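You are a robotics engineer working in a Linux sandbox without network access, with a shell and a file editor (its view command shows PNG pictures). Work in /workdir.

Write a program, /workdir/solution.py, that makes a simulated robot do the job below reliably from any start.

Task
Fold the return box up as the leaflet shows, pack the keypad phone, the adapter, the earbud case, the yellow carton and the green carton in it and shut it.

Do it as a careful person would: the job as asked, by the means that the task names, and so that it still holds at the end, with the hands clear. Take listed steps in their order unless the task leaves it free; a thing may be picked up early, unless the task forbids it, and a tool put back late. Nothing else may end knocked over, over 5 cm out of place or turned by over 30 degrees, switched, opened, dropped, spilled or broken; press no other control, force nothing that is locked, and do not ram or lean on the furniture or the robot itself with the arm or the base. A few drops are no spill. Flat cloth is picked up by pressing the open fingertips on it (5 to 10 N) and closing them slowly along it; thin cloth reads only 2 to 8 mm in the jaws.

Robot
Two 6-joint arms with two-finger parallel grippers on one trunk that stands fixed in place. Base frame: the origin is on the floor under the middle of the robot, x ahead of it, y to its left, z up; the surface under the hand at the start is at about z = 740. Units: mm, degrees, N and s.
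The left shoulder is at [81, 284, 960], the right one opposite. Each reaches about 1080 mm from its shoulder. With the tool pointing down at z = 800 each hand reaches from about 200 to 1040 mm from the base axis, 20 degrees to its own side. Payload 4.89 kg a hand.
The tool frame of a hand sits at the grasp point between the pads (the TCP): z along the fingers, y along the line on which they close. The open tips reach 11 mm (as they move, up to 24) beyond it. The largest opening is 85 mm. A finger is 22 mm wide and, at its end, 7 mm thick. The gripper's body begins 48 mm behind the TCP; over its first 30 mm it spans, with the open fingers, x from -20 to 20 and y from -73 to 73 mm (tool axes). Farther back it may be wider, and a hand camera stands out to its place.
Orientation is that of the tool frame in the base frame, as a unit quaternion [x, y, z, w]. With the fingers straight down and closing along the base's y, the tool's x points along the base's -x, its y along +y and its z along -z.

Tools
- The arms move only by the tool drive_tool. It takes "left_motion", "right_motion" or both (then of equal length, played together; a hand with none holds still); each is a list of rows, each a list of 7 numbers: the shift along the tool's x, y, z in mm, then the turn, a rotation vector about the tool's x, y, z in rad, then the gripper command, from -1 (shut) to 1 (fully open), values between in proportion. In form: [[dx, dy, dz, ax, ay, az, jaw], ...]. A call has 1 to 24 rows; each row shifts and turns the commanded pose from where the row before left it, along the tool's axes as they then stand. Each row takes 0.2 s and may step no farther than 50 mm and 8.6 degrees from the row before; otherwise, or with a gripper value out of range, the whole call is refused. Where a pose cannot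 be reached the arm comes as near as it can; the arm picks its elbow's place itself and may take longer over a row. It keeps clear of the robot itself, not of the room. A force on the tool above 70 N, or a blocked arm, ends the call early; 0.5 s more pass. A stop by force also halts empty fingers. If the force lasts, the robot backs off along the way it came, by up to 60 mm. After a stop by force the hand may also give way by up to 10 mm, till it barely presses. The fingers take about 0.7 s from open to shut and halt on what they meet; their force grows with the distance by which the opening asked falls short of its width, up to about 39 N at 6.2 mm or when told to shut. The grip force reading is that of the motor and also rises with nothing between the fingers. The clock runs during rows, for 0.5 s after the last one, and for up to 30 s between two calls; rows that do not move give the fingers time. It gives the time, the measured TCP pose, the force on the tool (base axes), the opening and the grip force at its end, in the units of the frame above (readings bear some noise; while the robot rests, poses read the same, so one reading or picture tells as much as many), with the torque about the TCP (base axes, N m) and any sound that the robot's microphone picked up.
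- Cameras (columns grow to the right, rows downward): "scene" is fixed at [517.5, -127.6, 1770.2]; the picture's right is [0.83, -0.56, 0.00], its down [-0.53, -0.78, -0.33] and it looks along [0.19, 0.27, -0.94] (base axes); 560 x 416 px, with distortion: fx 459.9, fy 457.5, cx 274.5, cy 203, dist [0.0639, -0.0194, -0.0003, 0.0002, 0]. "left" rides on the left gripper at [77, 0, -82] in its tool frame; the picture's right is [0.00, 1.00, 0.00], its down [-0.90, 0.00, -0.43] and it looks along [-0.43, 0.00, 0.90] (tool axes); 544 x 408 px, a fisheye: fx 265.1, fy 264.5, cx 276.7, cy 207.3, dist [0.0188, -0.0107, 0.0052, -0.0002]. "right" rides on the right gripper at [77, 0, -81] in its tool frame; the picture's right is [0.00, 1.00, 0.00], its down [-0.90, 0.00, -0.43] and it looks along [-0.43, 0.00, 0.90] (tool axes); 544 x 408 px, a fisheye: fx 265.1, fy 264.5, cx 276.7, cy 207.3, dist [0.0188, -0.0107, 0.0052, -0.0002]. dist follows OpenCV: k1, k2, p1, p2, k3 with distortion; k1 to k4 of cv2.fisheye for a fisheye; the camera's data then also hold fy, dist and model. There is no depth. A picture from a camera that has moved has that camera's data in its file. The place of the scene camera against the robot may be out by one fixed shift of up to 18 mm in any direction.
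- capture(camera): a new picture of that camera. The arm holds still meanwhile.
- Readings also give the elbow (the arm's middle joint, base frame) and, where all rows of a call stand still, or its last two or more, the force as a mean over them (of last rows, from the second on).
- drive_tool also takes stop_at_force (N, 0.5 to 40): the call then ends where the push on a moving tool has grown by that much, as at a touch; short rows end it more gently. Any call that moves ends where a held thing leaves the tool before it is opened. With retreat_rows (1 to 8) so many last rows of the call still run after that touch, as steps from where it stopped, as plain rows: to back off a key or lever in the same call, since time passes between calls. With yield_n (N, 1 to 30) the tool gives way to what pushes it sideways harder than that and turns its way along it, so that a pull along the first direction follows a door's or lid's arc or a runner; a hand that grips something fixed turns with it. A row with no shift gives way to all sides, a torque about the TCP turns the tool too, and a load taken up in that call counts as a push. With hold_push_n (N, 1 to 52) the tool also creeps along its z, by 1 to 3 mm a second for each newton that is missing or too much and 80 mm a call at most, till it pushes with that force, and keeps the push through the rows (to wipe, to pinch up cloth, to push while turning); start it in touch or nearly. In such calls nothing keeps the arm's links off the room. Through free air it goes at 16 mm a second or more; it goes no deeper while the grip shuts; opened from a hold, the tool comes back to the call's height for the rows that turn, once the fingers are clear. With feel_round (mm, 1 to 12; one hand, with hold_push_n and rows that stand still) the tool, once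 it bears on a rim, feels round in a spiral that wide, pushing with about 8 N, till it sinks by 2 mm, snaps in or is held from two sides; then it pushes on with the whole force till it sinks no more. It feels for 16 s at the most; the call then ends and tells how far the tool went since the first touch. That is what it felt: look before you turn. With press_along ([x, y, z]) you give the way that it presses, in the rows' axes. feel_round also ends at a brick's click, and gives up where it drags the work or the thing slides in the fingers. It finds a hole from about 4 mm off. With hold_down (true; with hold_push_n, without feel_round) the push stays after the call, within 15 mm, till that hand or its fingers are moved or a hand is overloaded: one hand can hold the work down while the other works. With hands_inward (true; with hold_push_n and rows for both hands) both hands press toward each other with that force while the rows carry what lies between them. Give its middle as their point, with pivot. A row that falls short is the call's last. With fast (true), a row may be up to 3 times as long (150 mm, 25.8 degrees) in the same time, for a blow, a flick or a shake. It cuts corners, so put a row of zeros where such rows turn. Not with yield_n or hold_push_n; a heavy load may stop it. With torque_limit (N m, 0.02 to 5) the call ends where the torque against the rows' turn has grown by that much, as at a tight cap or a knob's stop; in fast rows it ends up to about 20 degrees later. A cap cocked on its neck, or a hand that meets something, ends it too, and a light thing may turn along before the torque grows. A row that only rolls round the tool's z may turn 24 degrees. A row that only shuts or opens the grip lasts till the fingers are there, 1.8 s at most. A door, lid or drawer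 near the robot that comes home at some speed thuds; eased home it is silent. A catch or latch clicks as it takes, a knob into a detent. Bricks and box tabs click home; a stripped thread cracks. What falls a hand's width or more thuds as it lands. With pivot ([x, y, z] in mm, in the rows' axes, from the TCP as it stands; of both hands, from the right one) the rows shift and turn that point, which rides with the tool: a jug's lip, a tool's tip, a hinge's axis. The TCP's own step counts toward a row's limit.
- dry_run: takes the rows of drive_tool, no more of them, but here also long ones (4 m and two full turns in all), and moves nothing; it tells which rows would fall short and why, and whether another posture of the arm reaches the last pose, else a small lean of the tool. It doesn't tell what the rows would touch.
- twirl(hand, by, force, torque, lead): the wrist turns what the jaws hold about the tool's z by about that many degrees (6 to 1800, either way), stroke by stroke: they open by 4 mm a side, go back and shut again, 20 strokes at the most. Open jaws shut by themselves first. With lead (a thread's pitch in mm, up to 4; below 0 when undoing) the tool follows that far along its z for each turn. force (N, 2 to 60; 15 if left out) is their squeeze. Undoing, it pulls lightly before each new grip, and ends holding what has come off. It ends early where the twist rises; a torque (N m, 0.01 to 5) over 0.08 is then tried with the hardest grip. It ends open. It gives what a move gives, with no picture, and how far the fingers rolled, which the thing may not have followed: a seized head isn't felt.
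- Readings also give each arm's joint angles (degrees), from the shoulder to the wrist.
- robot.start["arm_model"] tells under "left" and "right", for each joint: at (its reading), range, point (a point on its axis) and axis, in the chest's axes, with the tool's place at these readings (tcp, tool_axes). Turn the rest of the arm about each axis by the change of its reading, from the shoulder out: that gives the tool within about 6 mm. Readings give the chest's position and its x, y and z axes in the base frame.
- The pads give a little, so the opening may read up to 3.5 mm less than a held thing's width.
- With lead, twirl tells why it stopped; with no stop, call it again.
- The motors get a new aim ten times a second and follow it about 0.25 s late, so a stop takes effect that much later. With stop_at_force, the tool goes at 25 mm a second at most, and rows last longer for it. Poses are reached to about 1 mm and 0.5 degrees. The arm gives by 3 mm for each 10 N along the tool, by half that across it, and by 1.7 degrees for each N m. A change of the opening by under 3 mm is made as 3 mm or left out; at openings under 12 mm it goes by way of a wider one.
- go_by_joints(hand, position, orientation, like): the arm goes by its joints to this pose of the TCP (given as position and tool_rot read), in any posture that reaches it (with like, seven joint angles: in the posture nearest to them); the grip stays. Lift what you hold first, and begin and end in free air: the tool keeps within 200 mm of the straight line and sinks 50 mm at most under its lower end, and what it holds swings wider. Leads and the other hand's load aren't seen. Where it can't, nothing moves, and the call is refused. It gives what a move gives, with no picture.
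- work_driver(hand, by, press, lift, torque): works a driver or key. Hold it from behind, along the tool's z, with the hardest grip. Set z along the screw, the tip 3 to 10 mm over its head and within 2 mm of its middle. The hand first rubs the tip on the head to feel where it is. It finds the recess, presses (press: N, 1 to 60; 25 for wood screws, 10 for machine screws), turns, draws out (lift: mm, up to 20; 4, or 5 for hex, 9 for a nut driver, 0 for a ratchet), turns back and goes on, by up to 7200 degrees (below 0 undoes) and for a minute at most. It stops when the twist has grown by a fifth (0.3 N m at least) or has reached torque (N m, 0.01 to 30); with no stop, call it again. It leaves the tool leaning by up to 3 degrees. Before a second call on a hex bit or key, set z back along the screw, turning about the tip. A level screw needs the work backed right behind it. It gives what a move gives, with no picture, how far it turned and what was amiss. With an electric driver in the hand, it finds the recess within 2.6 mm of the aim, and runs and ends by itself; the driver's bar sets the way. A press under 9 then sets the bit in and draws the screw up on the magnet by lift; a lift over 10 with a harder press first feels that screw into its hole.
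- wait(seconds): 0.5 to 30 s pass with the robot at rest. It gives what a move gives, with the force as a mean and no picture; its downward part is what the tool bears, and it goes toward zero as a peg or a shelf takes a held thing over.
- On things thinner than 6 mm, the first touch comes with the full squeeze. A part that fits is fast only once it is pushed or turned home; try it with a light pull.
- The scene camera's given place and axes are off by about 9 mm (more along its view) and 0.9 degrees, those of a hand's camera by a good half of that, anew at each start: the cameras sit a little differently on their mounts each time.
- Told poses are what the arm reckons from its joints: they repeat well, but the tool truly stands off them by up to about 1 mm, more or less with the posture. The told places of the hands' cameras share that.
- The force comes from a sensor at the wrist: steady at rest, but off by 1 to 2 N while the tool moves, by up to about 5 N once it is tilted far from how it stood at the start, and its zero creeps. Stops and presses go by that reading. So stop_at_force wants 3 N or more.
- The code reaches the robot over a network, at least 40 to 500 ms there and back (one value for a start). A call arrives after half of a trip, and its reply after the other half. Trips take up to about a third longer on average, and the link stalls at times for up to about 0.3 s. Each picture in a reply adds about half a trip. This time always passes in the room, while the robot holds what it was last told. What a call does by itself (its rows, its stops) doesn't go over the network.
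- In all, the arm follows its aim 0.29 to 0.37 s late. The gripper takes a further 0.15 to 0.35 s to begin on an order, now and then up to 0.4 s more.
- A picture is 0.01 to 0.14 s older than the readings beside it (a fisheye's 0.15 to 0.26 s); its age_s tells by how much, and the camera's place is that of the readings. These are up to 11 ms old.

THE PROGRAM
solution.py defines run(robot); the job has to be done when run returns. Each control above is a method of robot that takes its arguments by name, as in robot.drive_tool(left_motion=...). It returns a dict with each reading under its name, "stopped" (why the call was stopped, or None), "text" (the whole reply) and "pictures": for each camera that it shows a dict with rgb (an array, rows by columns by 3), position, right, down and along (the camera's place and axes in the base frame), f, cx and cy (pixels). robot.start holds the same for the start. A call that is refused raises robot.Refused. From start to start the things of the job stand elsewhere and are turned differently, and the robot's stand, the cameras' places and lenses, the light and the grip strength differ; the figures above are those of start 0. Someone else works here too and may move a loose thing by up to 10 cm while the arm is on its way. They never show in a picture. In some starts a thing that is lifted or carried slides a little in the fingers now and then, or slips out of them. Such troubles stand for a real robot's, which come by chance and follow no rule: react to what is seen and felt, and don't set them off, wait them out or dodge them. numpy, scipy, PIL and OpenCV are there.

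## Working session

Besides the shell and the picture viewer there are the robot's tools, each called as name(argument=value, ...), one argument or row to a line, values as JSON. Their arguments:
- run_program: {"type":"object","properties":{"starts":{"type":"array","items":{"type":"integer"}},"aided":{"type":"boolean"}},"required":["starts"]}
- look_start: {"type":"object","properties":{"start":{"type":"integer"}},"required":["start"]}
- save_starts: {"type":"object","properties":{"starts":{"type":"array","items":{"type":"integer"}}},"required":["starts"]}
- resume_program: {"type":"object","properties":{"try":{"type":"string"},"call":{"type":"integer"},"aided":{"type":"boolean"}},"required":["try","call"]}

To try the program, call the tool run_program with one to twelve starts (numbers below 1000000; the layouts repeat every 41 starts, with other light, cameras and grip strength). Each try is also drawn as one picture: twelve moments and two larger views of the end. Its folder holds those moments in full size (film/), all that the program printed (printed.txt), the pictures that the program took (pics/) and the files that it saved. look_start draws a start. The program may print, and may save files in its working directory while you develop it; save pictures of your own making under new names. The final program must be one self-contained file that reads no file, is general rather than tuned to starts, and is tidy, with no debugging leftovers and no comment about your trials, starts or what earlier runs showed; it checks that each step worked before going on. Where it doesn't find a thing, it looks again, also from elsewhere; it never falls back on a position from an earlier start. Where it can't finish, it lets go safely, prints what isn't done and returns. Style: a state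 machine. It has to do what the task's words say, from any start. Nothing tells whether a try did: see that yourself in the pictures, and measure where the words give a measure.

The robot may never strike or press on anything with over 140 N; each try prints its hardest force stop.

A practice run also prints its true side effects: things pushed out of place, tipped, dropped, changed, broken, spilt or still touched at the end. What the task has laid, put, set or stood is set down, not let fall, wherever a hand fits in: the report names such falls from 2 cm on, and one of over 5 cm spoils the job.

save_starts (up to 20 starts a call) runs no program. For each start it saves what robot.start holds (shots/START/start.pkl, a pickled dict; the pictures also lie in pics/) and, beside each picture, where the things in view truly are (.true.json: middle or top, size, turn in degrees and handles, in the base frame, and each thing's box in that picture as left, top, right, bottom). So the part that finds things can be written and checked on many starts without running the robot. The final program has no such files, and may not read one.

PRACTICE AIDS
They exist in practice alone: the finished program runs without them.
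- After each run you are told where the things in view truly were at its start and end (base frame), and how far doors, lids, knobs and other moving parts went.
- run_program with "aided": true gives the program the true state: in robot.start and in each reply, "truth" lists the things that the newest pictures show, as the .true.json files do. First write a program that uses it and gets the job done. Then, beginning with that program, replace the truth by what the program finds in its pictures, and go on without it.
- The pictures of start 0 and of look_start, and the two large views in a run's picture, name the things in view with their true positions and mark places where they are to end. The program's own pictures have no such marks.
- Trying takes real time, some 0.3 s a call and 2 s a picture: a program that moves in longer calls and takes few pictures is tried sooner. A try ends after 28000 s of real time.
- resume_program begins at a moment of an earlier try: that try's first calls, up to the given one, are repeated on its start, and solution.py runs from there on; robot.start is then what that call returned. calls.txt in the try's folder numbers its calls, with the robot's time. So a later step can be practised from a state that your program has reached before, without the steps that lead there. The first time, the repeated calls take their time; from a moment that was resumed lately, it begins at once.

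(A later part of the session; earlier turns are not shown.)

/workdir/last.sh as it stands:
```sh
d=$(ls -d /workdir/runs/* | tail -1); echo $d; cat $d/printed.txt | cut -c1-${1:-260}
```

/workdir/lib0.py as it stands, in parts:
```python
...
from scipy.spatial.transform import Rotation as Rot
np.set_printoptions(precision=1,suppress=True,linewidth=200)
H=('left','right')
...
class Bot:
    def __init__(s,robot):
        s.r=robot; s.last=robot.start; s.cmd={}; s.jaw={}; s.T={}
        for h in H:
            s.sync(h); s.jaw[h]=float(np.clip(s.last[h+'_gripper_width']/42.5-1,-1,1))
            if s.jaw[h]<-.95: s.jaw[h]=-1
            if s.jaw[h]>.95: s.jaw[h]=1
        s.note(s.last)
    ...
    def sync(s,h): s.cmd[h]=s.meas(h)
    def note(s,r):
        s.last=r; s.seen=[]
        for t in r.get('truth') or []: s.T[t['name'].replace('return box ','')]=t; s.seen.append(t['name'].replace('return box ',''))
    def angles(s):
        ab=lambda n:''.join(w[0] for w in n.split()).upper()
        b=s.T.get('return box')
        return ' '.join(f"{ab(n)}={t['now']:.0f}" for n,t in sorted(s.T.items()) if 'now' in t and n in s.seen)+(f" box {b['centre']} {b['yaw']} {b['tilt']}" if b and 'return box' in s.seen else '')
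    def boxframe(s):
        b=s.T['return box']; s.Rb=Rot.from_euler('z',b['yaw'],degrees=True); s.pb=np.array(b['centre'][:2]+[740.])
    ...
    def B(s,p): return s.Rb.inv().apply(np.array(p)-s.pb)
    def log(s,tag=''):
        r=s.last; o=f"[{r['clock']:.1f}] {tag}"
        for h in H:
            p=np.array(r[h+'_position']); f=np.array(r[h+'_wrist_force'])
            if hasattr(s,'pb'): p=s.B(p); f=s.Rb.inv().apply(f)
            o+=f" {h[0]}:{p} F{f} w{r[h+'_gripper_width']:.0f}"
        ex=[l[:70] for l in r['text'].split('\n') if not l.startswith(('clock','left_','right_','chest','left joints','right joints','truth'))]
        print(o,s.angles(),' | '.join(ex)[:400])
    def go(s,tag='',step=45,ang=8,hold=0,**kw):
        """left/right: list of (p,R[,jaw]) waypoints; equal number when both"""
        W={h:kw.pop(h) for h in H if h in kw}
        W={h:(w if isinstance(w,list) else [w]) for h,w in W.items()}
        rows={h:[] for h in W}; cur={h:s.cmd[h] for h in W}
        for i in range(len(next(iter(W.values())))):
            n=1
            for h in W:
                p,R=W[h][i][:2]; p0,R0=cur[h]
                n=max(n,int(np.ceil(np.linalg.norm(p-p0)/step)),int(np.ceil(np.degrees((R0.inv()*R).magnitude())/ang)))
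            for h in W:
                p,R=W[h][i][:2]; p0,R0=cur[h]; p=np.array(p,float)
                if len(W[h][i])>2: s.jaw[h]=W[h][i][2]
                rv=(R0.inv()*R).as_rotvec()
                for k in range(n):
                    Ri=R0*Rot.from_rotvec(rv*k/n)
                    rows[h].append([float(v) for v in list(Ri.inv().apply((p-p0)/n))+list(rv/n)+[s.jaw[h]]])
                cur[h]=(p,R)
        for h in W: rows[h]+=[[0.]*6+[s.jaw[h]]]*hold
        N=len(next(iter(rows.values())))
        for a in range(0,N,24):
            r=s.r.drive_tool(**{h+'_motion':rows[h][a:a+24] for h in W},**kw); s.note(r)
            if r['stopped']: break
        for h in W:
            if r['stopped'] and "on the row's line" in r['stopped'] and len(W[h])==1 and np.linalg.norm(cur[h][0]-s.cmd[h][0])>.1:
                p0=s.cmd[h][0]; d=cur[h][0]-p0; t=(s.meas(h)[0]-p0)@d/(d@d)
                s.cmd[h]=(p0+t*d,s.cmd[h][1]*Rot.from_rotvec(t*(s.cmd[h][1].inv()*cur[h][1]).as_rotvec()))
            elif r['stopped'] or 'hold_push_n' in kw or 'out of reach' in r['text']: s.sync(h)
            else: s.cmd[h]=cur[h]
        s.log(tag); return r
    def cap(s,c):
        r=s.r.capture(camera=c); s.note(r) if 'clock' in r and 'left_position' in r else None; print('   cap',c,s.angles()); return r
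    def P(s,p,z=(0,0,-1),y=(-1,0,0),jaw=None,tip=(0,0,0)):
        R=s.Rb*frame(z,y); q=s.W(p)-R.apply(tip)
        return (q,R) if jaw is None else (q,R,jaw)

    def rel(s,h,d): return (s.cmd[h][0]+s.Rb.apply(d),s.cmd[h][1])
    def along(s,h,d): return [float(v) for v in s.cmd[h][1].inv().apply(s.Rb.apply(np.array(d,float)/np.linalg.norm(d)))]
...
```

```bash
cd /workdir; sh last.sh | sed -E 's/ l:\[[^]]*\] F\[[^]]*\] w[0-9]+//; s/(BW|FW|IW|LBE|LFE|LS|WT|L|LF|LLW|RLW)=-?0 //g'
```

```text
/workdir/runs/007_start21
[4.9] above r:[190.4   0.1 150.6] F[-0.3 -0.1 -0.3] w0 RBE=0 RFE=0 RS=0 box [745.0, 44.0, 741.0] -89.0 0 
   cap scene RBE=0 RFE=0 RS=0 box [745.0, 44.0, 741.0] -89.0 0
[7.7] near r:[179.9   0.3  36.3] F[-0.4  0.3  0. ] w0 RBE=0 RFE=0 RS=0 box [745.0, 44.0, 741.0] -89.0 0 
[9.4] touchL r:[179.9   0.3  36.3] F[-0.7  0.2  0. ] w0 RBE=0 RFE=-0 RS=0 box [745.0, 44.0, 741.0] -89.0 0 stopped in row 1 (left hand): the force on the tool changed by as much
[11.8] hold r:[179.9  -0.1  36.8] F[-0.7  0.2 -0.2] w0 RBE=0 RFE=0 RS=0 box [745.0, 44.0, 741.0] -89.0 0 
===== pad
[12.9] up r:[179.8  -0.4  76.2] F[-0.9 -0.1  0.6] w0 RBE=0 RFE=-0 RS=0 box [745.0, 44.0, 741.0] -89.0 0 
[14.9] pre r:[130.4   0.5  68.8] F[-0.1 -0.6 -0.2] w85 RBE=0 RFE=-0 RS=0 box [745.0, 44.0, 741.0] -89.0 0 
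[16.0] pre r:[130.3   0.3  27.3] F[-0.8 -0.3 -0.3] w85 RBE=0 RFE=-0 RS=0 box [745.0, 44.0, 741.0] -89.0 0 
[17.6] touch r:[130.1  -0.2  19. ] F[-0.8 -0.4  0.5] w85 RBE=0 RFE=-0 RS=0 box [745.0, 44.0, 741.0] -89.0 0 stopped in row 1 (right hand): the force on the tool changed by as muc
[18.7] dn r:[130.5   0.3  19. ] F[-0.8 -1.1  1.3] w85 RBE=0 RFE=-0 RS=0 box [745.0, 44.0, 741.0] -89.0 0 
[19.8] in r:[128.9   0.4  18.7] F[ 0.8 -0.5  1.8] w85 RBE=0 RFE=-0 RS=0 box [745.0, 44.0, 741.0] -89.0 0 
[20.9] in r:[126.7  -0.1  18.8] F[ 1.  -0.5  1.7] w85 RBE=0 RFE=-0 RS=0 box [745.0, 44.0, 741.0] -89.0 0 
[22.1] in r:[124.6  -0.2  18.6] F[ 1.4 -0.6  1.4] w85 RBE=0 RFE=-0 RS=0 box [745.0, 44.0, 741.0] -89.0 0 
[23.2] in r:[122.4   0.2  18.7] F[ 1.2 -0.4  1.3] w85 RBE=0 RFE=-0 RS=0 box [745.0, 44.0, 741.0] -89.0 0 
[24.3] in r:[121.4   0.4  18.8] F[ 4.6 -1.7  1.6] w85 RBE=0 RFE=-0 RS=0 box [745.0, 44.0, 741.0] -89.0 0 
[25.4] in r:[121.1   0.4  18.7] F[ 7.8 -0.4  1.6] w86 RBE=0 RFE=-0 RS=-0 box [745.0, 44.0, 741.0] -89.0 0 
   cap right RBE=0 RFE=-0 RS=-0 box [745.0, 44.0, 741.0] -89.0 0
[27.0] arc3 r:[120.7   0.4  19.8] F[ 8.5  0.3 -0.5] w85 RBE=0 RFE=-0 RS=2 box [745.0, 44.0, 741.0] -89.0 0 
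[28.1] arc6 r:[120.8   0.4  21.7] F[ 7.9  0.5 -1. ] w85 RBE=0 RFE=-0 RS=4 box [745.0, 45.0, 741.0] -89.0 0 
[29.2] arc10 r:[120.3   0.4  24.3] F[ 7.8 -0.3 -1.6] w86 RBE=0 RFE=-0 RS=8 box [745.0, 45.0, 741.0] -89.0 0 
[30.8] arc20 r:[118.5   0.2  31.6] F[ 8.  -1.4 -2.1] w86 RBE=0 RFE=-0 RS=18 box [745.0, 45.0, 741.0] -89.0 0 
[32.4] arc30 r:[112.3   0.3  39.1] F[-0.4 -0.2  0.1] w85 RBE=0 RFE=-0 RS=7 box [745.0, 45.0, 741.0] -89.0 0 
   cap right RBE=0 RFE=-0 RS=7 box [745.0, 45.0, 741.0] -89.0 0
[34.0] back r:[132.3   0.6  39.4] F[-0.2 -0.8  0. ] w85 RBE=0 RFE=-0 RS=7 box [745.0, 45.0, 741.0] -89.0 0 
===== side
[35.1] up r:[133.1   0.4  79. ] F[-0.4 -0.6 -0.3] w85 RBE=0 RFE=-0 RS=7 box [745.0, 45.0, 741.0] -89.0 0 
[38.4] pre r:[180.3   0.4  74. ] F[-0.4 -0.3  0.1] w0 RBE=0 RFE=-0 RS=7 box [745.0, 45.0, 741.0] -89.0 0 
[40.4] pre r:[181.    0.5  31.1] F[-0.3  0.1 -0.1] w0 RBE=0 RFE=-0 RS=7 box [745.0, 45.0, 741.0] -89.0 0 
[42.0] touch r:[181.   -0.6  24.1] F[-0.6  0.3  0.9] w0 RBE=0 RFE=-0 RS=7 box [745.0, 45.0, 741.0] -89.0 0 stopped in row 1 (right hand): the force on the tool changed by as muc
[43.1] dn r:[180.4   0.4  24. ] F[-0.1  0.9  1.8] w0 RBE=0 RFE=-0 RS=7 box [745.0, 45.0, 741.0] -89.0 0 
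[44.2] in r:[179.    0.4  23.9] F[ 1.6 -0.6  2.1] w0 RBE=0 RFE=-0 RS=7 box [745.0, 45.0, 741.0] -89.0 0 
[45.3] in r:[176.8  -0.3  24. ] F[1.  0.4 1.9] w0 RBE=0 RFE=-0 RS=7 box [745.0, 45.0, 741.0] -89.0 0 
[46.5] in r:[175.2  -0.1  24. ] F[ 1.  -0.5  2. ] w0 RBE=0 RFE=-0 RS=7 box [745.0, 45.0, 741.0] -89.0 0 
[47.6] in r:[173.    0.2  24. ] F[ 1.2 -0.1  1.9] w0 RBE=0 RFE=-0 RS=7 box [745.0, 45.0, 741.0] -89.0 0 
[48.7] in r:[172.5   0.2  24. ] F[ 4.3 -1.3  2.7] w0 RBE=0 RFE=-0 RS=7 box [745.0, 45.0, 741.0] -89.0 0 
[49.9] in r:[172.2  -0.   24.1] F[10.3 -0.9  3.1] w0 RBE=0 RFE=-0 RS=7 box [745.0, 45.0, 741.0] -89.0 0 
   cap right RBE=0 RFE=-0 RS=7 box [745.0, 45.0, 741.0] -89.0 0
[51.4] arc3 r:[172.    0.1  25. ] F[7.7 0.8 0.6] w0 RBE=0 RFE=-0 RS=8 box [745.0, 45.0, 741.0] -89.0 0 
[52.5] arc6 r:[171.9   0.2  27.1] F[ 9.6 -0.8  0.6] w0 RBE=0 RFE=-0 RS=11 box [745.0, 45.0, 741.0] -89.0 0 
[53.6] arc10 r:[170.8   0.2  30. ] F[9.1 0.  0.2] w0 RBE=0 RFE=-0 RS=15 box [746.0, 45.0, 741.0] -89.0 0 
[55.1] arc20 r:[169.1   0.   35.6] F[ 7.1  0.5 -1.1] w0 RBE=0 RFE=-0 RS=24 box [746.0, 45.0, 741.0] -89.0 0 
[56.7] arc30 r:[165.3   0.   43.1] F[ 5.1 -0.3 -1.3] w0 RBE=0 RFE=-0 RS=36 box [746.0, 45.0, 741.0] -89.0 0 
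   cap right RBE=0 RFE=-0 RS=36 box [746.0, 45.0, 741.0] -89.0 0
[58.2] back r:[182.8   0.3  43.3] F[-0.1  0.1  0. ] w0 RBE=0 RFE=-0 RS=14 box [746.0, 45.0, 741.0] -89.0 0 
===== back
[59.3] up r:[183.6   0.1  83.4] F[-0.2  0.2 -0.1] w0 RBE=0 RFE=-0 RS=14 box [746.0, 45.0, 741.0] -89.0 0 
[62.6] pre r:[176.9   0.   74.1] F[-0.5 -0.1  0.4] w0 RBE=0 RFE=-0 RS=14 box [746.0, 45.0, 741.0] -89.0 0 
[63.8] pre r:[176.7   0.   32.3] F[-0.4  0.  -0.2] w0 RBE=0 RFE=-0 RS=14 box [746.0, 45.0, 741.0] -89.0 0 
[65.3] touch r:[177.1  -0.1  23.9] F[-0.3  0.3  0.9] w0 RBE=0 RFE=-0 RS=14 box [746.0, 45.0, 741.0] -89.0 0 stopped in row 1 (right hand): the force on the tool changed by as muc
[66.4] dn r:[177.4   0.4  23.9] F[-0.5 -0.2  1.2] w0 RBE=0 RFE=-0 RS=14 box [746.0, 45.0, 741.0] -89.0 0 
[67.6] in r:[175.5   0.5  24.1] F[1.2 0.4 1.3] w0 RBE=0 RFE=-0 RS=14 box [746.0, 45.0, 741.0] -89.0 0 
[68.7] in r:[173.   -0.   23.8] F[ 1.1 -0.2  2. ] w0 RBE=0 RFE=-0 RS=14 box [746.0, 45.0, 741.0] -89.0 0 
[69.8] in r:[172.8  -0.   23.8] F[ 5.4 -1.5  2.6] w0 RBE=0 RFE=-0 RS=14 box [746.0, 45.0, 741.0] -89.0 0 
[70.9] in r:[172.6  -0.   23.9] F[10.7 -0.8  2.9] w0 RBE=0 RFE=-0 RS=14 box [746.0, 45.0, 741.0] -89.0 0 
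   cap right RBE=0 RFE=-0 RS=14 box [746.0, 45.0, 741.0] -89.0 0
[72.5] arc3 r:[172.3  -0.   25.6] F[10.2 -0.4  1.9] w0 RBE=0 RFE=-0 RS=16 box [746.0, 45.0, 741.0] -89.0 0 
[73.7] arc6 r:[171.6   0.2  27.3] F[9.7 0.  1.4] w0 RBE=0 RFE=-0 RS=18 box [746.0, 45.0, 741.0] -89.0 0 
[74.9] arc10 r:[170.9   0.1  30. ] F[ 6.8 -0.7  0.6] w0 RBE=0 RFE=-0 RS=22 box [746.0, 45.0, 741.0] -89.0 0 
[76.4] arc20 r:[168.2  -0.1  35.6] F[ 4.2  0.3 -0.9] w0 RBE=0 RFE=-0 RS=30 box [746.0, 45.0, 741.0] -89.0 0 
[77.9] arc30 r:[163.5  -0.2  43.8] F[ 0.2 -0.1 -0.5] w0 RBE=0 RFE=-0 RS=14 box [746.0, 45.0, 741.0] -89.0 0 
   cap right RBE=0 RFE=-0 RS=14 box [746.0, 45.0, 741.0] -89.0 0
[79.4] back r:[183.3   0.   43.6] F[-0.4  0.  -0.2] w0 RBE=0 RFE=-0 RS=14 box [746.0, 45.0, 741.0] -89.0 0 
```

```bash
cd /workdir; python3 - <<'E'
s=open('lib0.py').read()
s=s.replace("if 'now' in t and n in s.seen)","if 'now' in t and n in s.seen and abs(t['now'])>.9)")
s=s.replace("""(f" box {b['centre']} {b['yaw']} {b['tilt']}" if""","""(f" box {s.B(b['centre']) if hasattr(s,'pb') else ''} {b['yaw']:.0f} {b['tilt']}" if""")
s=s.replace("def log(s,tag=''):","def log(s,tag='',hands=H):").replace("""        for h in H:
            p=np.array(r[h+'_position']); f=""","""        for h in hands:
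            p=np.array(r[h+'_position']); f=""").replace("s.log(tag); return r","s.log(tag,list(W)); return r")
s=s.replace("ex=[l[:70] for l in","ex=[l[:(14 if 'as was asked' in l else 150)] for l in")
s=s.replace("np.set_printoptions(precision=1,suppress=True,linewidth=200)","np.set_printoptions(formatter={'float':lambda v:'%.1f'%v},linewidth=200)")
open('lib0.py','w').write(s)
E
cat > e1.py <<'E'
def run(robot):
    b=Bot(robot); b.boxframe(); P=b.P
    b.go('above',left=P((-50,0,150),z=(.4,0,-1),y=(0,1,0),jaw=0.5),right=P((190,0,150),y=(0,-1,0),jaw=-1))
    b.cap('scene')
    b.go('near',left=P((-50,0,35),z=(.4,0,-1),y=(0,1,0)),right=P((180,0,35),y=(0,-1,0)))
    b.go('touchL',left=P((-50,0,10),z=(.4,0,-1),y=(0,1,0)),stop_at_force=4)
    b.go('hold',left=b.cmd['left'],hold=3,hold_push_n=20,hold_down=True,press_along=b.along('left',[0,0,-1]))
    Q=lambda x,h:P((x,0,h),y=(0,-1,0),tip=(-11,0,24))
    b.go('touch',right=Q(168,-8),stop_at_force=3)
    b.go('in',right=[Q(168,-1),Q(159,-1)],step=4)
    L=40.5
    def arc(a):
        t=np.radians(a)
        if a<=90: return Q(121.5+L*np.cos(t)+1.4*np.sin(t)-3*max(0,1-a/90),min(L*np.sin(t)-1-a/20,30))
        return Q(121.5+30*np.cos(t)+1.4*np.sin(t),1.4+30*np.sin(t)-1.4*np.cos(t))
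    b.go('arc',right=[arc(a) for a in (5,10,20,30,40,50,60)])
    b.cap('left')
    b.go('rel',right=Q(170,8))
    for top in (75,90,100,110,120,130,140,150,160,170):
        b.go(f'arc{top}',right=[Q(160,10)]+[arc(a) for a in list(range(60,top,15))+[top]],step=10)
        b.go('rel',right=[arc(a) for a in range(top,59,-15)]+[Q(170,10)])
        if top in(120,170):
            b.note(robot.wait(seconds=10)); b.log('wait'); b.cap('left')
E
cat lib0.py e1.py > solution.py
```

```text
(no output)
```

run_program(
  starts=[21],
  aided=true,
)

```text
start 21: the program ran to its end; ended at 92 s after 34 calls; force stops 0; side effects: return box is still touched; picture: runs/008_start21/film.png
truly, at the start (base frame, mm): return box middle [745.0, 44.0, 741.0], turned -89.0 degrees; keypad phone middle [623.0, -291.0, 748.0], turned 102.0 degrees; return box inside top [747.0, 44.0, 743.0], turned -89.0 degrees; adapter middle [846.0, 409.0, 749.0], turned 136.0 degrees; earbud case middle [931.0, 258.0, 749.0], turned -31.0 degrees; yellow carton middle [855.0, -261.0, 749.0], turned -113.0 degrees; green carton middle [836.0, 336.0, 748.0], turned 110.0 degrees; return box right front ear middle [666.0, -99.0, 741.0], turned to 0.0 degrees (shut 90.0, open 0.0); return box right side middle [748.0, -98.0, 741.0], turned to 0.0 degrees (shut 90.0, open 0.0); return box right back ear middle [829.0, -96.0, 741.0], turned to 0.0 degrees (shut 90.0, open 0.0); return box inner wall middle [617.0, 42.0, 741.0], turned to -0.0 degrees (shut 90.0, open 0.0); return box wall top middle [640.0, 42.0, 741.0], turned to -0.0 degrees (shut 90.0, open 0.0); return box front wall middle [664.0, 43.0, 741.0], turned to -0.0 degrees (shut 90.0, open 0.0)
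truly, at the end (base frame, mm): return box middle [746.0, 45.0, 741.0], turned -89.0 degrees; keypad phone middle [623.0, -291.0, 748.0], turned 102.0 degrees; return box inside top [748.0, 45.0, 743.0], turned -89.0 degrees; adapter middle [846.0, 409.0, 749.0], turned 136.0 degrees; earbud case middle [931.0, 258.0, 749.0], turned -31.0 degrees; yellow carton middle [855.0, -261.0, 749.0], turned -113.0 degrees; green carton middle [836.0, 336.0, 748.0], turned 110.0 degrees; return box right side middle [749.0, -78.0, 762.0], turned to 84.7 degrees (shut 90.0, open 0.0); return box right front ear middle [668.0, -91.0, 761.0], turned to -24.1 degrees (shut 90.0, open 0.0); return box left side middle [742.0, 187.0, 741.0], turned to 0.1 degrees (shut 90.0, open 0.0); return box right back ear middle [827.0, -86.0, 761.0], turned to -24.2 degrees (shut 90.0, open 0.0); return box back wall middle [827.0, 47.0, 741.0], turned to 0.1 degrees (shut 90.0, open 0.0); return box front wall middle [665.0, 43.0, 741.0], turned to 0.0 degrees (shut 90.0, open 0.0); return box wall top middle [641.0, 43.0, 742.0], turned to -0.0 degrees (shut 90.0, open 0.0); return box left back ear middle [823.0, 189.0, 742.0], turned to 0.1 degrees (shut 90.0, open 0.0); return box left front ear middle [660.0, 185.0, 742.0], turned to 0.0 degrees (shut 90.0, open 0.0)
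truly, parts that move: return box right front ear turns from 90 (shut) to 0 (open) degrees: 0 at the start, -31.5 to 0 on the way, -24.1 at the end; return box right side turns from 90 (shut) to 0 (open) degrees: 0 at the start, 0 to 148.4 on the way, 84.7 at the end; return box right back ear turns from 90 (shut) to 0 (open) degrees: 0 at the start, -31.4 to 0 on the way, -24.2 at the end; return box inner wall turns from 90 (shut) to 0 (open) degrees: -0 at the start, -0 to -0 on the way, -0 at the end; return box wall top turns from 90 (shut) to 0 (open) degrees: -0 at the start, -0 to -0 on the way, -0 at the end; return box front wall turns from 90 (shut) to 0 (open) degrees: -0 at the start, -0 to -0 on the way, 0 at the end; return box left side turns from 90 (shut) to 0 (open) degrees: 0 at the start, 0 to 0.1 on the way, 0.1 at the end; return box back wall turns from 90 (shut) to 0 (open) degrees: -0 at the start, -0 to 0.1 on the way, 0.1 at the end
 24.0] F[-0.3 -0.3 0.3] w0  box [0.0 0.0 1.0] -89 0 stopped in row
[13.8] in r:[172.8 -0.2 24.0] F[8.2 -0.5 1.7] w0  box [0.0 0.0 1.0] -89 0 
[16.1] arc r:[156.7 -0.3 57.2] F[10.8 -1.9 7.7] w0 RS=53 box [-1.0 0.0 1.0] -89 0 
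   cap left RS=53 box [-1.0 0.0 1.0] -89 0
[17.7] rel r:[180.4 -0.5 32.0] F[-0.2 -0.1 0.0] w0 RS=24 box [-1.0 0.0 1.0] -89 0 
[19.9] arc75 r:[144.9 -0.6 55.5] F[3.6 0.2 2.4] w0 RS=73 box [-1.0 0.0 1.0] -89 0 
[21.4] rel r:[180.5 -1.1 34.0] F[0.0 0.2 0.0] w0 RS=35 box [-1.0 0.0 1.0] -89 0 
[23.7] arc90 r:[134.8 -0.3 55.5] F[2.4 0.3 1.5] w0 RS=88 box [-1.0 0.0 1.0] -89 0 
[26.3] rel r:[180.2 0.4 33.5] F[-0.2 0.6 -0.3] w0 RS=43 box [-1.0 0.0 1.0] -89 0 
[28.9] arc100 r:[129.5 0.2 54.7] F[3.5 -0.5 -0.1] w0 RS=97 box [-1.0 0.0 1.0] -89 0 
[30.6] rel r:[180.8 0.0 33.9] F[-0.6 -0.1 0.0] w0 RS=48 box [-1.0 0.0 1.0] -89 0 
[33.3] arc110 r:[124.5 0.2 53.5] F[4.1 0.1 0.2] w0 RS=107 box [-1.0 0.0 1.0] -89 0 
[35.2] rel r:[180.5 0.1 34.1] F[-0.5 -0.3 0.0] w0 RS=54 box [-1.0 0.0 1.0] -89 0 
[38.0] arc120 r:[119.4 0.1 51.8] F[3.5 0.5 -0.1] w0 RS=118 box [-1.0 0.0 1.0] -89 0 
[40.1] rel r:[180.6 -0.1 34.1] F[-0.7 -0.2 -0.1] w0 RS=60 box [-1.0 0.0 1.0] -89 0 
[50.9] wait l:[-49.8 0.6 22.7] F[-0.2 -1.1 19.2] w66 r:[180.4 0.1 34.1] F[-0.6 -0.4 0.0] w0 RS=60 box [-1.0 1.0 1.0] -89 0 
   cap left RS=60 box [-1.0 1.0 1.0] -89 0
[54.1] arc130 r:[115.3 0.1 49.7] F[3.6 -0.3 1.3] w0 RS=127 box [-1.0 1.0 1.0] -89 0 
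[57.2] rel r:[180.7 -0.3 34.6] F[-0.3 -0.3 -0.3] w0 RS=66 box [-1.0 1.0 1.0] -89 0 
[60.3] arc140 r:[111.4 -0.4 47.4] F[4.9 -1.9 3.3] w0 RBE=-2 RFE=-2 RS=135 box [-1.0 1.0 1.0] -89 0 
[62.6] rel r:[180.8 -0.7 34.4] F[-0.6 -0.1 0.2] w0 RBE=-1 RFE=-1 RS=72 box [-1.0 1.0 1.0] -89 0 
[65.8] arc150 r:[109.9 -0.7 45.8] F[8.0 -3.2 7.3] w0 RBE=-9 RFE=-9 RS=140 box [-1.0 1.0 1.0] -89 0 
[68.3] rel r:[180.8 -1.0 34.8] F[-0.3 -0.4 0.0] w0 RS=77 box [-1.0 1.0 1.0] -89 0 
[71.6] arc160 r:[108.4 -0.5 44.3] F[10.9 -5.1 14.5] w0 RBE=-16 RFE=-16 RS=143 box [-1.0 1.0 1.0] -89 0 
[74.1] rel r:[180.9 -0.7 34.7] F[-0.3 -0.3 -0.3] w0 RBE=-8 RFE=-8 RS=80 box [-1.0 1.0 1.0] -89 0 
[77.6] arc170 r:[106.4 -0.5 42.0] F[12.0 -7.9 19.4] w0 RBE=-31 RFE=-32 RS=148 box [-1.0 1.0 1.0] -89 0 
[80.5] rel r:[181.0 -0.7 34.8] F[0.0 0.2 0.0] w0 RBE=-24 RFE=-24 RS=85 box [-1.0 1.0 1.0] -89 0 
[91.3] wait l:[-49.8 0.6 22.5] F[-2.0 -1.1 21.3] w66 r:[180.7 -1.1 34.5] F[-0.2 0.1 0.0] w0 RBE=-24 RFE=-24 RS=85 box [-1.0 1.0 1.0] -89 0 
   cap left RBE=-24 RFE=-24 RS=85 box [-1.0 1.0 1.0] -89 0
```

```bash
cd /workdir; sh last.sh | head -24
```

```text
/workdir/runs/008_start21
[4.2] above l:[-49.3 -1.1 149.7] F[-0.4 0.9 -1.2] w64 r:[190.4 -0.1 150.6] F[-0.2 -0.2 -0.2] w0  box [0.0 0.0 1.0] -89 0 
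   cap scene  box [0.0 0.0 1.0] -89 0
[6.1] near l:[-49.5 0.2 35.3] F[0.1 1.3 -1.1] w64 r:[179.8 -0.0 35.9] F[0.0 0.1 -0.1] w0  box [0.0 0.0 1.0] -89 0 
[7.8] touchL l:[-49.8 -0.0 23.4] F[0.2 1.3 -0.1] w64  box [0.0 0.0 1.0] -89 0 stopped in row
[10.3] hold l:[-49.4 0.4 22.7] F[0.2 -1.3 19.5] w66  box [0.0 0.0 1.0] -89 0 
[12.1] touch r:[179.1 -1.5 24.0] F[-0.3 -0.3 0.3] w0  box [0.0 0.0 1.0] -89 0 stopped in row
[13.8] in r:[172.8 -0.2 24.0] F[8.2 -0.5 1.7] w0  box [0.0 0.0 1.0] -89 0 
[16.1] arc r:[156.7 -0.3 57.2] F[10.8 -1.9 7.7] w0 RS=53 box [-1.0 0.0 1.0] -89 0 
   cap left RS=53 box [-1.0 0.0 1.0] -89 0
[17.7] rel r:[180.4 -0.5 32.0] F[-0.2 -0.1 0.0] w0 RS=24 box [-1.0 0.0 1.0] -89 0 
[19.9] arc75 r:[144.9 -0.6 55.5] F[3.6 0.2 2.4] w0 RS=73 box [-1.0 0.0 1.0] -89 0 
[21.4] rel r:[180.5 -1.1 34.0] F[0.0 0.2 0.0] w0 RS=35 box [-1.0 0.0 1.0] -89 0 
[23.7] arc90 r:[134.8 -0.3 55.5] F[2.4 0.3 1.5] w0 RS=88 box [-1.0 0.0 1.0] -89 0 
[26.3] rel r:[180.2 0.4 33.5] F[-0.2 0.6 -0.3] w0 RS=43 box [-1.0 0.0 1.0] -89 0 
[28.9] arc100 r:[129.5 0.2 54.7] F[3.5 -0.5 -0.1] w0 RS=97 box [-1.0 0.0 1.0] -89 0 
[30.6] rel r:[180.8 0.0 33.9] F[-0.6 -0.1 0.0] w0 RS=48 box [-1.0 0.0 1.0] -89 0 
[33.3] arc110 r:[124.5 0.2 53.5] F[4.1 0.1 0.2] w0 RS=107 box [-1.0 0.0 1.0] -89 0 
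[35.2] rel r:[180.5 0.1 34.1] F[-0.5 -0.3 0.0] w0 RS=54 box [-1.0 0.0 1.0] -89 0 
[38.0] arc120 r:[119.4 0.1 51.8] F[3.5 0.5 -0.1] w0 RS=118 box [-1.0 0.0 1.0] -89 0 
[40.1] rel r:[180.6 -0.1 34.1] F[-0.7 -0.2 -0.1] w0 RS=60 box [-1.0 0.0 1.0] -89 0 
[50.9] wait l:[-49.8 0.6 22.7] F[-0.2 -1.1 19.2] w66 r:[180.4 0.1 34.1] F[-0.6 -0.4 0.0] w0 RS=60 box [-1.0 1.0 1.0] -89 0 
   cap left RS=60 box [-1.0 1.0 1.0] -89 0
[54.1] arc130 r:[115.3 0.1 49.7] F[3.6 -0.3 1.3] w0 RS=127 box [-1.0 1.0 1.0] -89 0 
```

```bash
cd /workdir; cat > vis0.py <<'E'
import numpy as np,cv2,json
def load(path):
    c=json.load(open(path+'.json')); c={k:(np.array(v) if isinstance(v,list) else v) for k,v in c.items()}
    c['rgb']=cv2.imread(path+'.png')[:,:,::-1].copy(); return c
def project(c,P):
    d=np.asarray(P,float)-c['position']; x=d@c['right']; y=d@c['down']; z=d@c['along']; k=c['dist']
    if c['model']=='fisheye':
        r=np.hypot(x,y)+1e-9; t=np.arctan2(r,z); s=t*(1+k[0]*t**2+k[1]*t**4+k[2]*t**6+k[3]*t**8)/r; u,v=x*s,y*s
    else:
        x=x/z;y=y/z;r2=x*x+y*y;s=1+k[0]*r2+k[1]*r2**2+k[4]*r2**3
        u=x*s+2*k[2]*x*y+k[3]*(r2+2*x*x); v=y*s+k[2]*(r2+2*y*y)+2*k[3]*x*y
    return np.stack([c['f']*u+c['cx'],c['fy']*v+c['cy']],-1)
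def ortho(c,pb,yaw,xr,yr,res,z):
    X,Y=np.meshgrid(np.arange(xr[0],xr[1],res),np.arange(yr[1],yr[0],-res)); a=np.radians(yaw)
    P=np.stack([pb[0]+X*np.cos(a)-Y*np.sin(a),pb[1]+X*np.sin(a)+Y*np.cos(a),0*X+z],-1)
    uv=project(c,P).astype(np.float32)
    return cv2.remap(c['rgb'],uv[...,0],uv[...,1],cv2.INTER_CUBIC)
E
python3 - <<'E'
from vis0 import *
out=[]
for n in ('004','006'):
    c=load(f'runs/005_start21/pics/{n}_right')
    o=ortho(c,(745,44),-88.7,(-180,180),(-170,260),.4,742.7)[:,:,::-1].copy()
    for x in range(-180,180,20):
        cv2.putText(o,str(x),(int((x+180)/.4)-10,12),0,.35,(0,255,255),1)
        for y in range(-160,260,20): cv2.circle(o,(int((x+180)/.4),int((260-y)/.4)),1,(0,0,255),-1)
    for y in range(-160,260,20): cv2.putText(o,str(y),(0,int((260-y)/.4)+4),0,.35,(0,255,255),1)
    out.append(o)
cv2.imwrite('v/a.png',np.hstack(out))
E
```

```text
(no output)
```

View /workdir/v/a.png

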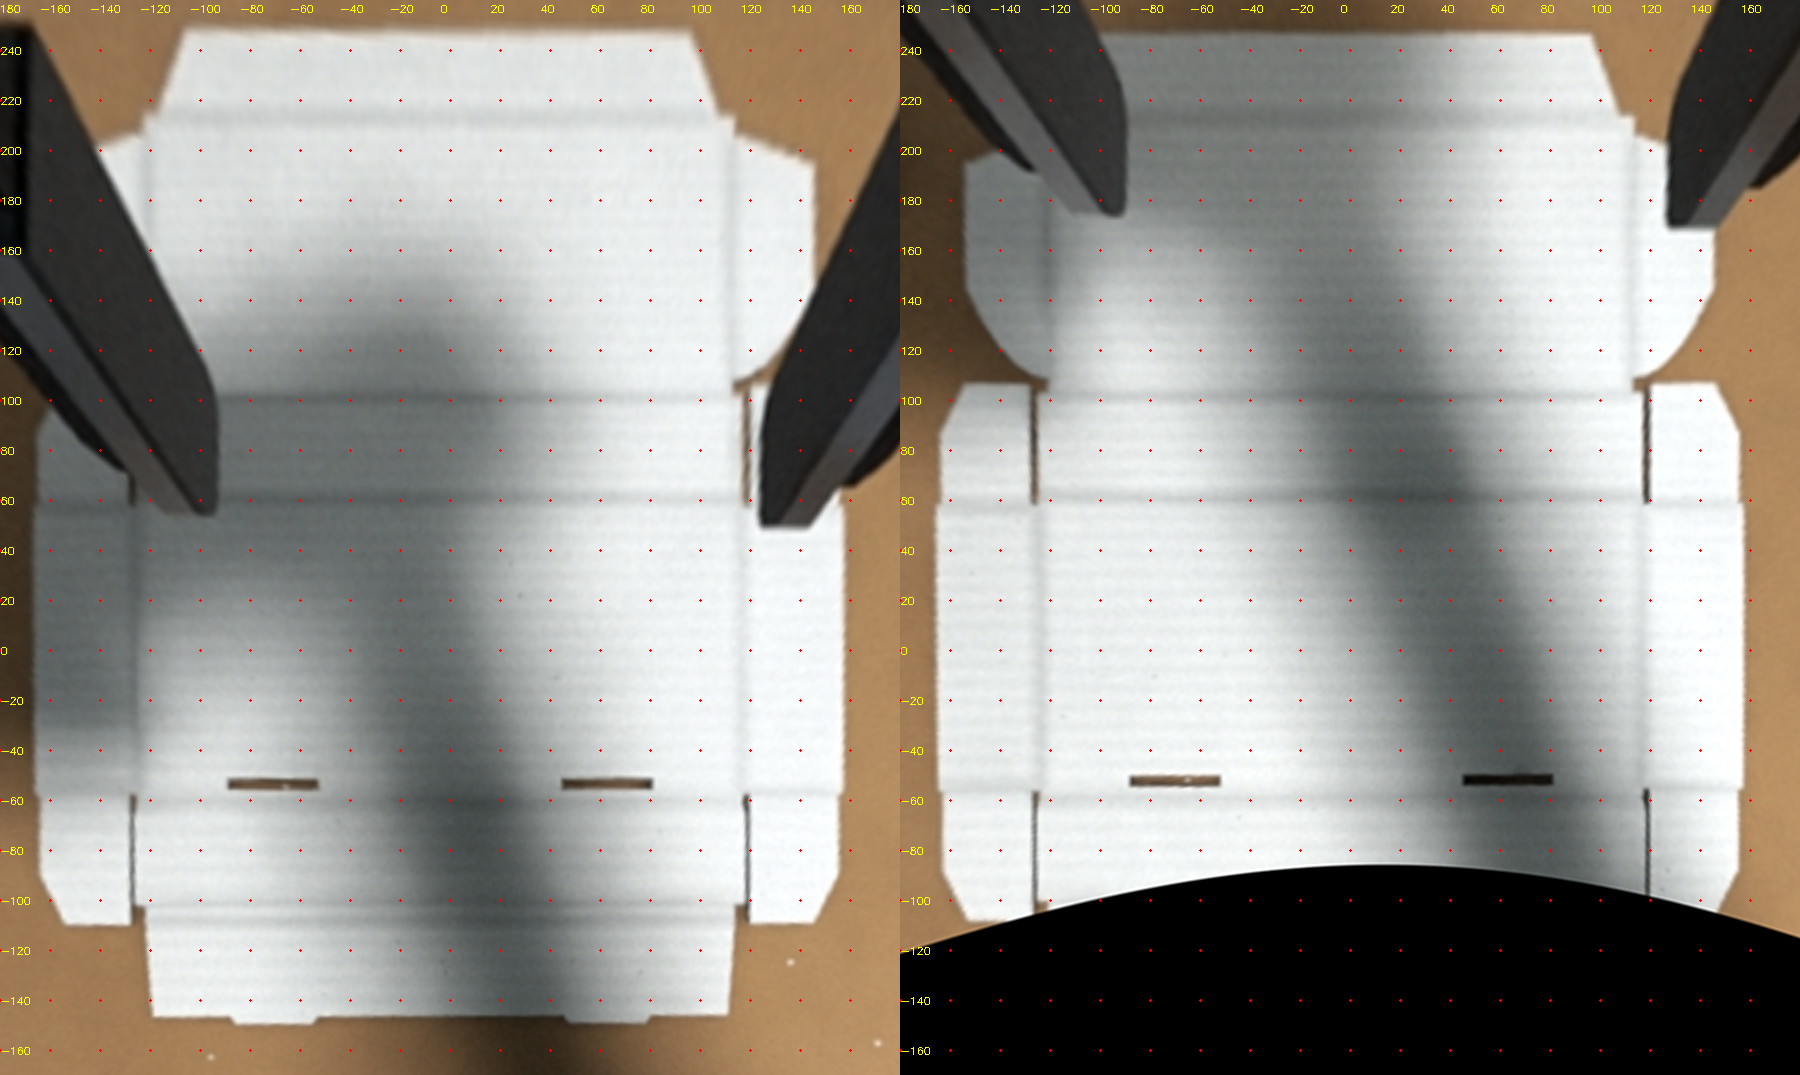

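```bash
cd /workdir; cat > prim.py <<'E'
HAND={1:'right',-1:'left'}
rad=np.radians
def hold(b,sx,x=50,y=0,tilt=20,force=25):
    h=HAND[sx]; t=rad(tilt)
    Q=lambda z:b.P((sx*x,y,z),z=(-sx*np.sin(t),0,-np.cos(t)),y=(0,-sx,0),jaw=.5,tip=(11,0,17.6))
    b.go('hold above',**{h:[Q(70),Q(12)]})
    b.go('hold touch',**{h:Q(-5)},stop_at_force=4)
    b.go('hold',**{h:b.cmd[h]},hold=2,hold_push_n=force,hold_down=True,press_along=b.along(h,[0,0,-1]))
def unhold(b,sx,z=70):
    h=HAND[sx]; b.sync(h); b.go('unhold',**{h:b.rel(h,[0,0,z])}); b.sync(h)
def side(b,sx,top=158):
    h=HAND[sx]
    Q=lambda x,z:b.P((sx*x,0,z),y=(0,-sx,0),tip=(-11,0,24),jaw=-1)
    b.go('side above',**{h:[Q(168,70),Q(168,8)]})
    b.go('touch',**{h:Q(168,-8)},stop_at_force=3)
    b.go('in',**{h:[Q(168,-1),Q(159,-1)]},step=4)
    L=40.5
    def arc(a):
        t=rad(a)
        if a<=90: return Q(121.5+L*np.cos(t)+1.4*np.sin(t)-3*max(0,1-a/60)+2*np.sin(2*t),min(L*np.sin(t)-1-a/15,30))
        return Q(121.5+32*np.cos(t)+1.4*np.sin(t),1.4+32*np.sin(t)-1.4*np.cos(t))
    b.go('arc',**{h:[arc(a) for a in (5,10,20,30,40,50,60,75,90,105,120,135,145,top)]})
    b.go('rel',**{h:[arc(a) for a in (140,120,100)]+[Q(128,35),Q(150,50)]})
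def ear(b,sx,sy,top=158,z=12):
    h=HAND[sx]
    def Q(a,z,r=33):
        t=rad(a); d=np.array([-sx*np.sin(t),sy*np.cos(t)]); n=np.array([sx*np.cos(t),sy*np.sin(t)])
        c=np.array([sx*122.5,sy*57.2])+r*d+n*(1.4+11*abs(n[0])+7*abs(n[1]))
        return b.P((c[0],c[1],z),y=(0,-sx,0),tip=(0,0,24),jaw=-1)
    b.go('ear above',**{h:[Q(-45,55),Q(-45,z+10)]})
    b.go('ear',**{h:[Q(a,z+10*(a<0)) for a in list(range(-30,top-5,15))+[top]]})
    b.go('rel',**{h:[Q(a,z) for a in (140,120,100,80,70)]+[Q(70,55)]})
E
cat > e1.py <<'E'
def run(robot):
    b=Bot(robot); b.boxframe(); P=b.P
    b.go('above',left=P((-150,0,150),y=(0,1,0),jaw=0.5),right=P((190,0,150),y=(0,-1,0),jaw=-1))
    b.cap('scene')
    hold(b,-1); side(b,1); ear(b,1,-1); ear(b,1,1)
    b.go('away',right=P((170,0,110),y=(0,-1,0)))
    unhold(b,-1); b.go('away',left=P((-170,0,110),y=(0,1,0)))
    hold(b,1); side(b,-1); ear(b,-1,-1); ear(b,-1,1)
    b.go('away',left=P((-170,0,110),y=(0,1,0)))
    unhold(b,1); b.go('away',right=P((170,0,110),y=(0,-1,0)))
    b.cap('scene'); b.cap('left'); b.cap('right')
E
cat lib0.py prim.py e1.py > solution.py
```

```text
(no output)
```

run_program(
  starts=[21],
  aided=true,
)

```text
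start 21: the program ran to its end; ended at 81 s after 39 calls; force stops 0; side effects: none; picture: runs/009_start21/film.png
truly, at the start (base frame, mm): return box middle [745.0, 44.0, 741.0], turned -89.0 degrees; keypad phone middle [623.0, -291.0, 748.0], turned 102.0 degrees; return box inside top [747.0, 44.0, 743.0], turned -89.0 degrees; adapter middle [846.0, 409.0, 749.0], turned 136.0 degrees; earbud case middle [931.0, 258.0, 749.0], turned -31.0 degrees; yellow carton middle [855.0, -261.0, 749.0], turned -113.0 degrees; green carton middle [836.0, 336.0, 748.0], turned 110.0 degrees; return box right front ear middle [666.0, -99.0, 741.0], turned to 0.0 degrees (shut 90.0, open 0.0); return box right side middle [748.0, -98.0, 741.0], turned to 0.0 degrees (shut 90.0, open 0.0); return box right back ear middle [829.0, -96.0, 741.0], turned to 0.0 degrees (shut 90.0, open 0.0); return box inner wall middle [617.0, 42.0, 741.0], turned to -0.0 degrees (shut 90.0, open 0.0); return box wall top middle [640.0, 42.0, 741.0], turned to -0.0 degrees (shut 90.0, open 0.0); return box front wall middle [664.0, 43.0, 741.0], turned to -0.0 degrees (shut 90.0, open 0.0)
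truly, at the end (base frame, mm): return box middle [746.0, 44.0, 741.0], turned -89.0 degrees; keypad phone middle [623.0, -291.0, 748.0], turned 102.0 degrees; return box inside top [747.0, 44.0, 743.0], turned -89.0 degrees; adapter middle [846.0, 409.0, 749.0], turned 136.0 degrees; earbud case middle [931.0, 258.0, 749.0], turned -31.0 degrees; yellow carton middle [855.0, -261.0, 749.0], turned -113.0 degrees; green carton middle [836.0, 336.0, 748.0], turned 110.0 degrees; return box left side middle [743.0, 186.0, 742.0], turned to 0.0 degrees (shut 90.0, open 0.0); return box right side middle [749.0, -98.0, 742.0], turned to 0.1 degrees (shut 90.0, open 0.0); return box left back ear middle [823.0, 188.0, 742.0], turned to 0.1 degrees (shut 90.0, open 0.0); return box left front ear middle [660.0, 184.0, 742.0], turned to 0.0 degrees (shut 90.0, open 0.0); return box right front ear middle [666.0, -99.0, 742.0], turned to 0.0 degrees (shut 90.0, open 0.0); return box right back ear middle [829.0, -96.0, 742.0], turned to 0.1 degrees (shut 90.0, open 0.0); return box left lid wing middle [903.0, 180.0, 742.0], turned to 0.0 degrees (shut 90.0, open 0.0); return box right lid wing middle [908.0, -84.0, 742.0], turned to 0.0 degrees (shut 90.0, open 0.0); return box back wall middle [827.0, 46.0, 742.0], turned to 0.0 degrees (shut 90.0, open 0.0)
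truly, parts that move: return box right front ear turns from 90 (shut) to 0 (open) degrees: 0 at the start, 0 to 0 on the way, 0 at the end; return box right side turns from 90 (shut) to 0 (open) degrees: 0 at the start, 0 to 0.1 on the way, 0.1 at the end; return box right back ear turns from 90 (shut) to 0 (open) degrees: 0 at the start, 0 to 0.1 on the way, 0.1 at the end; return box inner wall turns from 90 (shut) to 0 (open) degrees: -0 at the start, -0 to -0 on the way, -0 at the end; return box wall top turns from 90 (shut) to 0 (open) degrees: -0 at the start, -0 to -0 on the way, -0 at the end; return box front wall turns from 90 (shut) to 0 (open) degrees: -0 at the start, -0 to -0 on the way, 0 at the end; return box left side turns from 90 (shut) to 0 (open) degrees: 0 at the start, 0 to 0.1 on the way, 0 at the end; return box left back ear turns from 90 (shut) to 0 (open) degrees: 0 at the start, 0 to 0.1 on the way, 0.1 at the end
89 0 
[21.6] rel r:[160.6 0.2 73.7] F[-0.5 -0.3 -0.2] w0  box [0.0 0.0 1.0] -89 0 
[23.1] ear above r:[155.1 -70.5 45.0] F[-0.5 -0.6 0.1] w0  box [0.0 0.0 1.0] -89 0 
[26.8] ear r:[96.7 -31.1 34.8] F[-0.5 0.1 0.2] w0  box [0.0 0.0 1.0] -89 0 
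[29.0] rel r:[95.1 -79.4 78.1] F[0.2 -0.5 0.0] w0  box [0.0 0.0 1.0] -89 0 
[30.9] ear above r:[155.5 70.6 45.7] F[-0.2 -0.2 0.4] w0  box [0.0 0.0 1.0] -89 0 
[34.6] ear r:[96.5 32.1 35.2] F[-0.7 0.1 0.1] w0  box [0.0 0.0 1.0] -89 0 
[36.7] rel r:[95.1 80.1 78.4] F[-0.4 -0.2 0.0] w0  box [0.0 0.0 1.0] -89 0 
[38.4] away r:[169.7 0.0 109.0] F[-0.2 -0.1 0.0] w0  box [0.0 0.0 1.0] -89 0 
[39.6] unhold l:[-45.8 -0.4 78.4] F[0.0 1.0 -1.3] w63  box [0.0 0.0 1.0] -89 0 stopped in row 2 (left hand): the held thing left the tool; the commanded pose is now the measured one
[41.1] away l:[-169.7 -0.4 109.8] F[0.2 -0.1 0.2] w63  box [0.0 0.0 1.0] -89 0 
[44.0] hold above r:[45.5 0.3 31.7] F[-0.7 -0.8 -0.1] w64  box [0.0 0.0 1.0] -89 0 
[45.5] hold touch r:[45.1 0.9 23.9] F[-0.9 -1.2 1.1] w64  box [0.0 0.0 1.0] -89 0 stopped in row
[47.0] hold r:[44.5 1.4 22.3] F[-0.1 -4.3 21.6] w66  box [0.0 0.0 1.0] -89 0 
[49.2] side above l:[-179.0 -0.5 32.1] F[-0.0 -0.5 0.3] w0  box [0.0 0.0 1.0] -89 0 
[50.8] touch l:[-178.6 -0.3 23.9] F[0.3 0.9 2.4] w0  box [0.0 0.0 1.0] -89 0 stopped in row
[52.5] in l:[-173.4 -0.8 24.1] F[-11.4 -0.7 2.2] w0  box [0.0 0.0 1.0] -89 0 
[56.2] arc l:[-103.1 -0.6 39.4] F[0.1 -0.8 0.6] w0  box [0.0 1.0 1.0] -89 0 
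[59.1] rel l:[-160.3 0.7 72.7] F[-0.2 -0.5 0.1] w0  box [0.0 1.0 1.0] -89 0 
[60.7] ear above l:[-155.6 -70.1 45.2] F[-0.1 -0.3 0.4] w0  box [0.0 1.0 1.0] -89 0 
[65.4] ear l:[-97.0 -31.7 35.9] F[0.1 -0.6 -0.2] w0  box [0.0 1.0 1.0] -89 0 
[67.5] rel l:[-95.3 -80.0 79.2] F[-0.0 -0.7 -0.2] w0  box [0.0 1.0 1.0] -89 0 
[69.4] ear above l:[-156.0 71.0 46.6] F[-0.1 -0.3 0.9] w0  box [0.0 1.0 1.0] -89 0 
[73.1] ear l:[-96.6 31.8 36.2] F[0.1 -0.0 -0.1] w0  box [0.0 1.0 1.0] -89 0 
[75.2] rel l:[-95.2 79.0 78.8] F[-0.7 -0.2 -0.1] w0  box [0.0 1.0 1.0] -89 0 
[76.7] away l:[-169.7 -0.4 109.3] F[-0.0 -0.1 -0.2] w0  box [0.0 1.0 1.0] -89 0 
[78.0] unhold r:[45.6 -0.3 78.1] F[-0.0 -0.8 -0.5] w64  box [0.0 1.0 1.0] -89 0 stopped in row 2 (right hand): the held thing left the tool; the commanded pose is now the measured one
[79.5] away r:[170.0 -0.7 110.7] F[-0.3 -0.6 0.2] w64  box [0.0 1.0 1.0] -89 0 
   cap scene  box [0.0 1.0 1.0] -89 0
   cap left  box [0.0 1.0 1.0] -89 0
   cap right  box [0.0 1.0 1.0] -89 0
```

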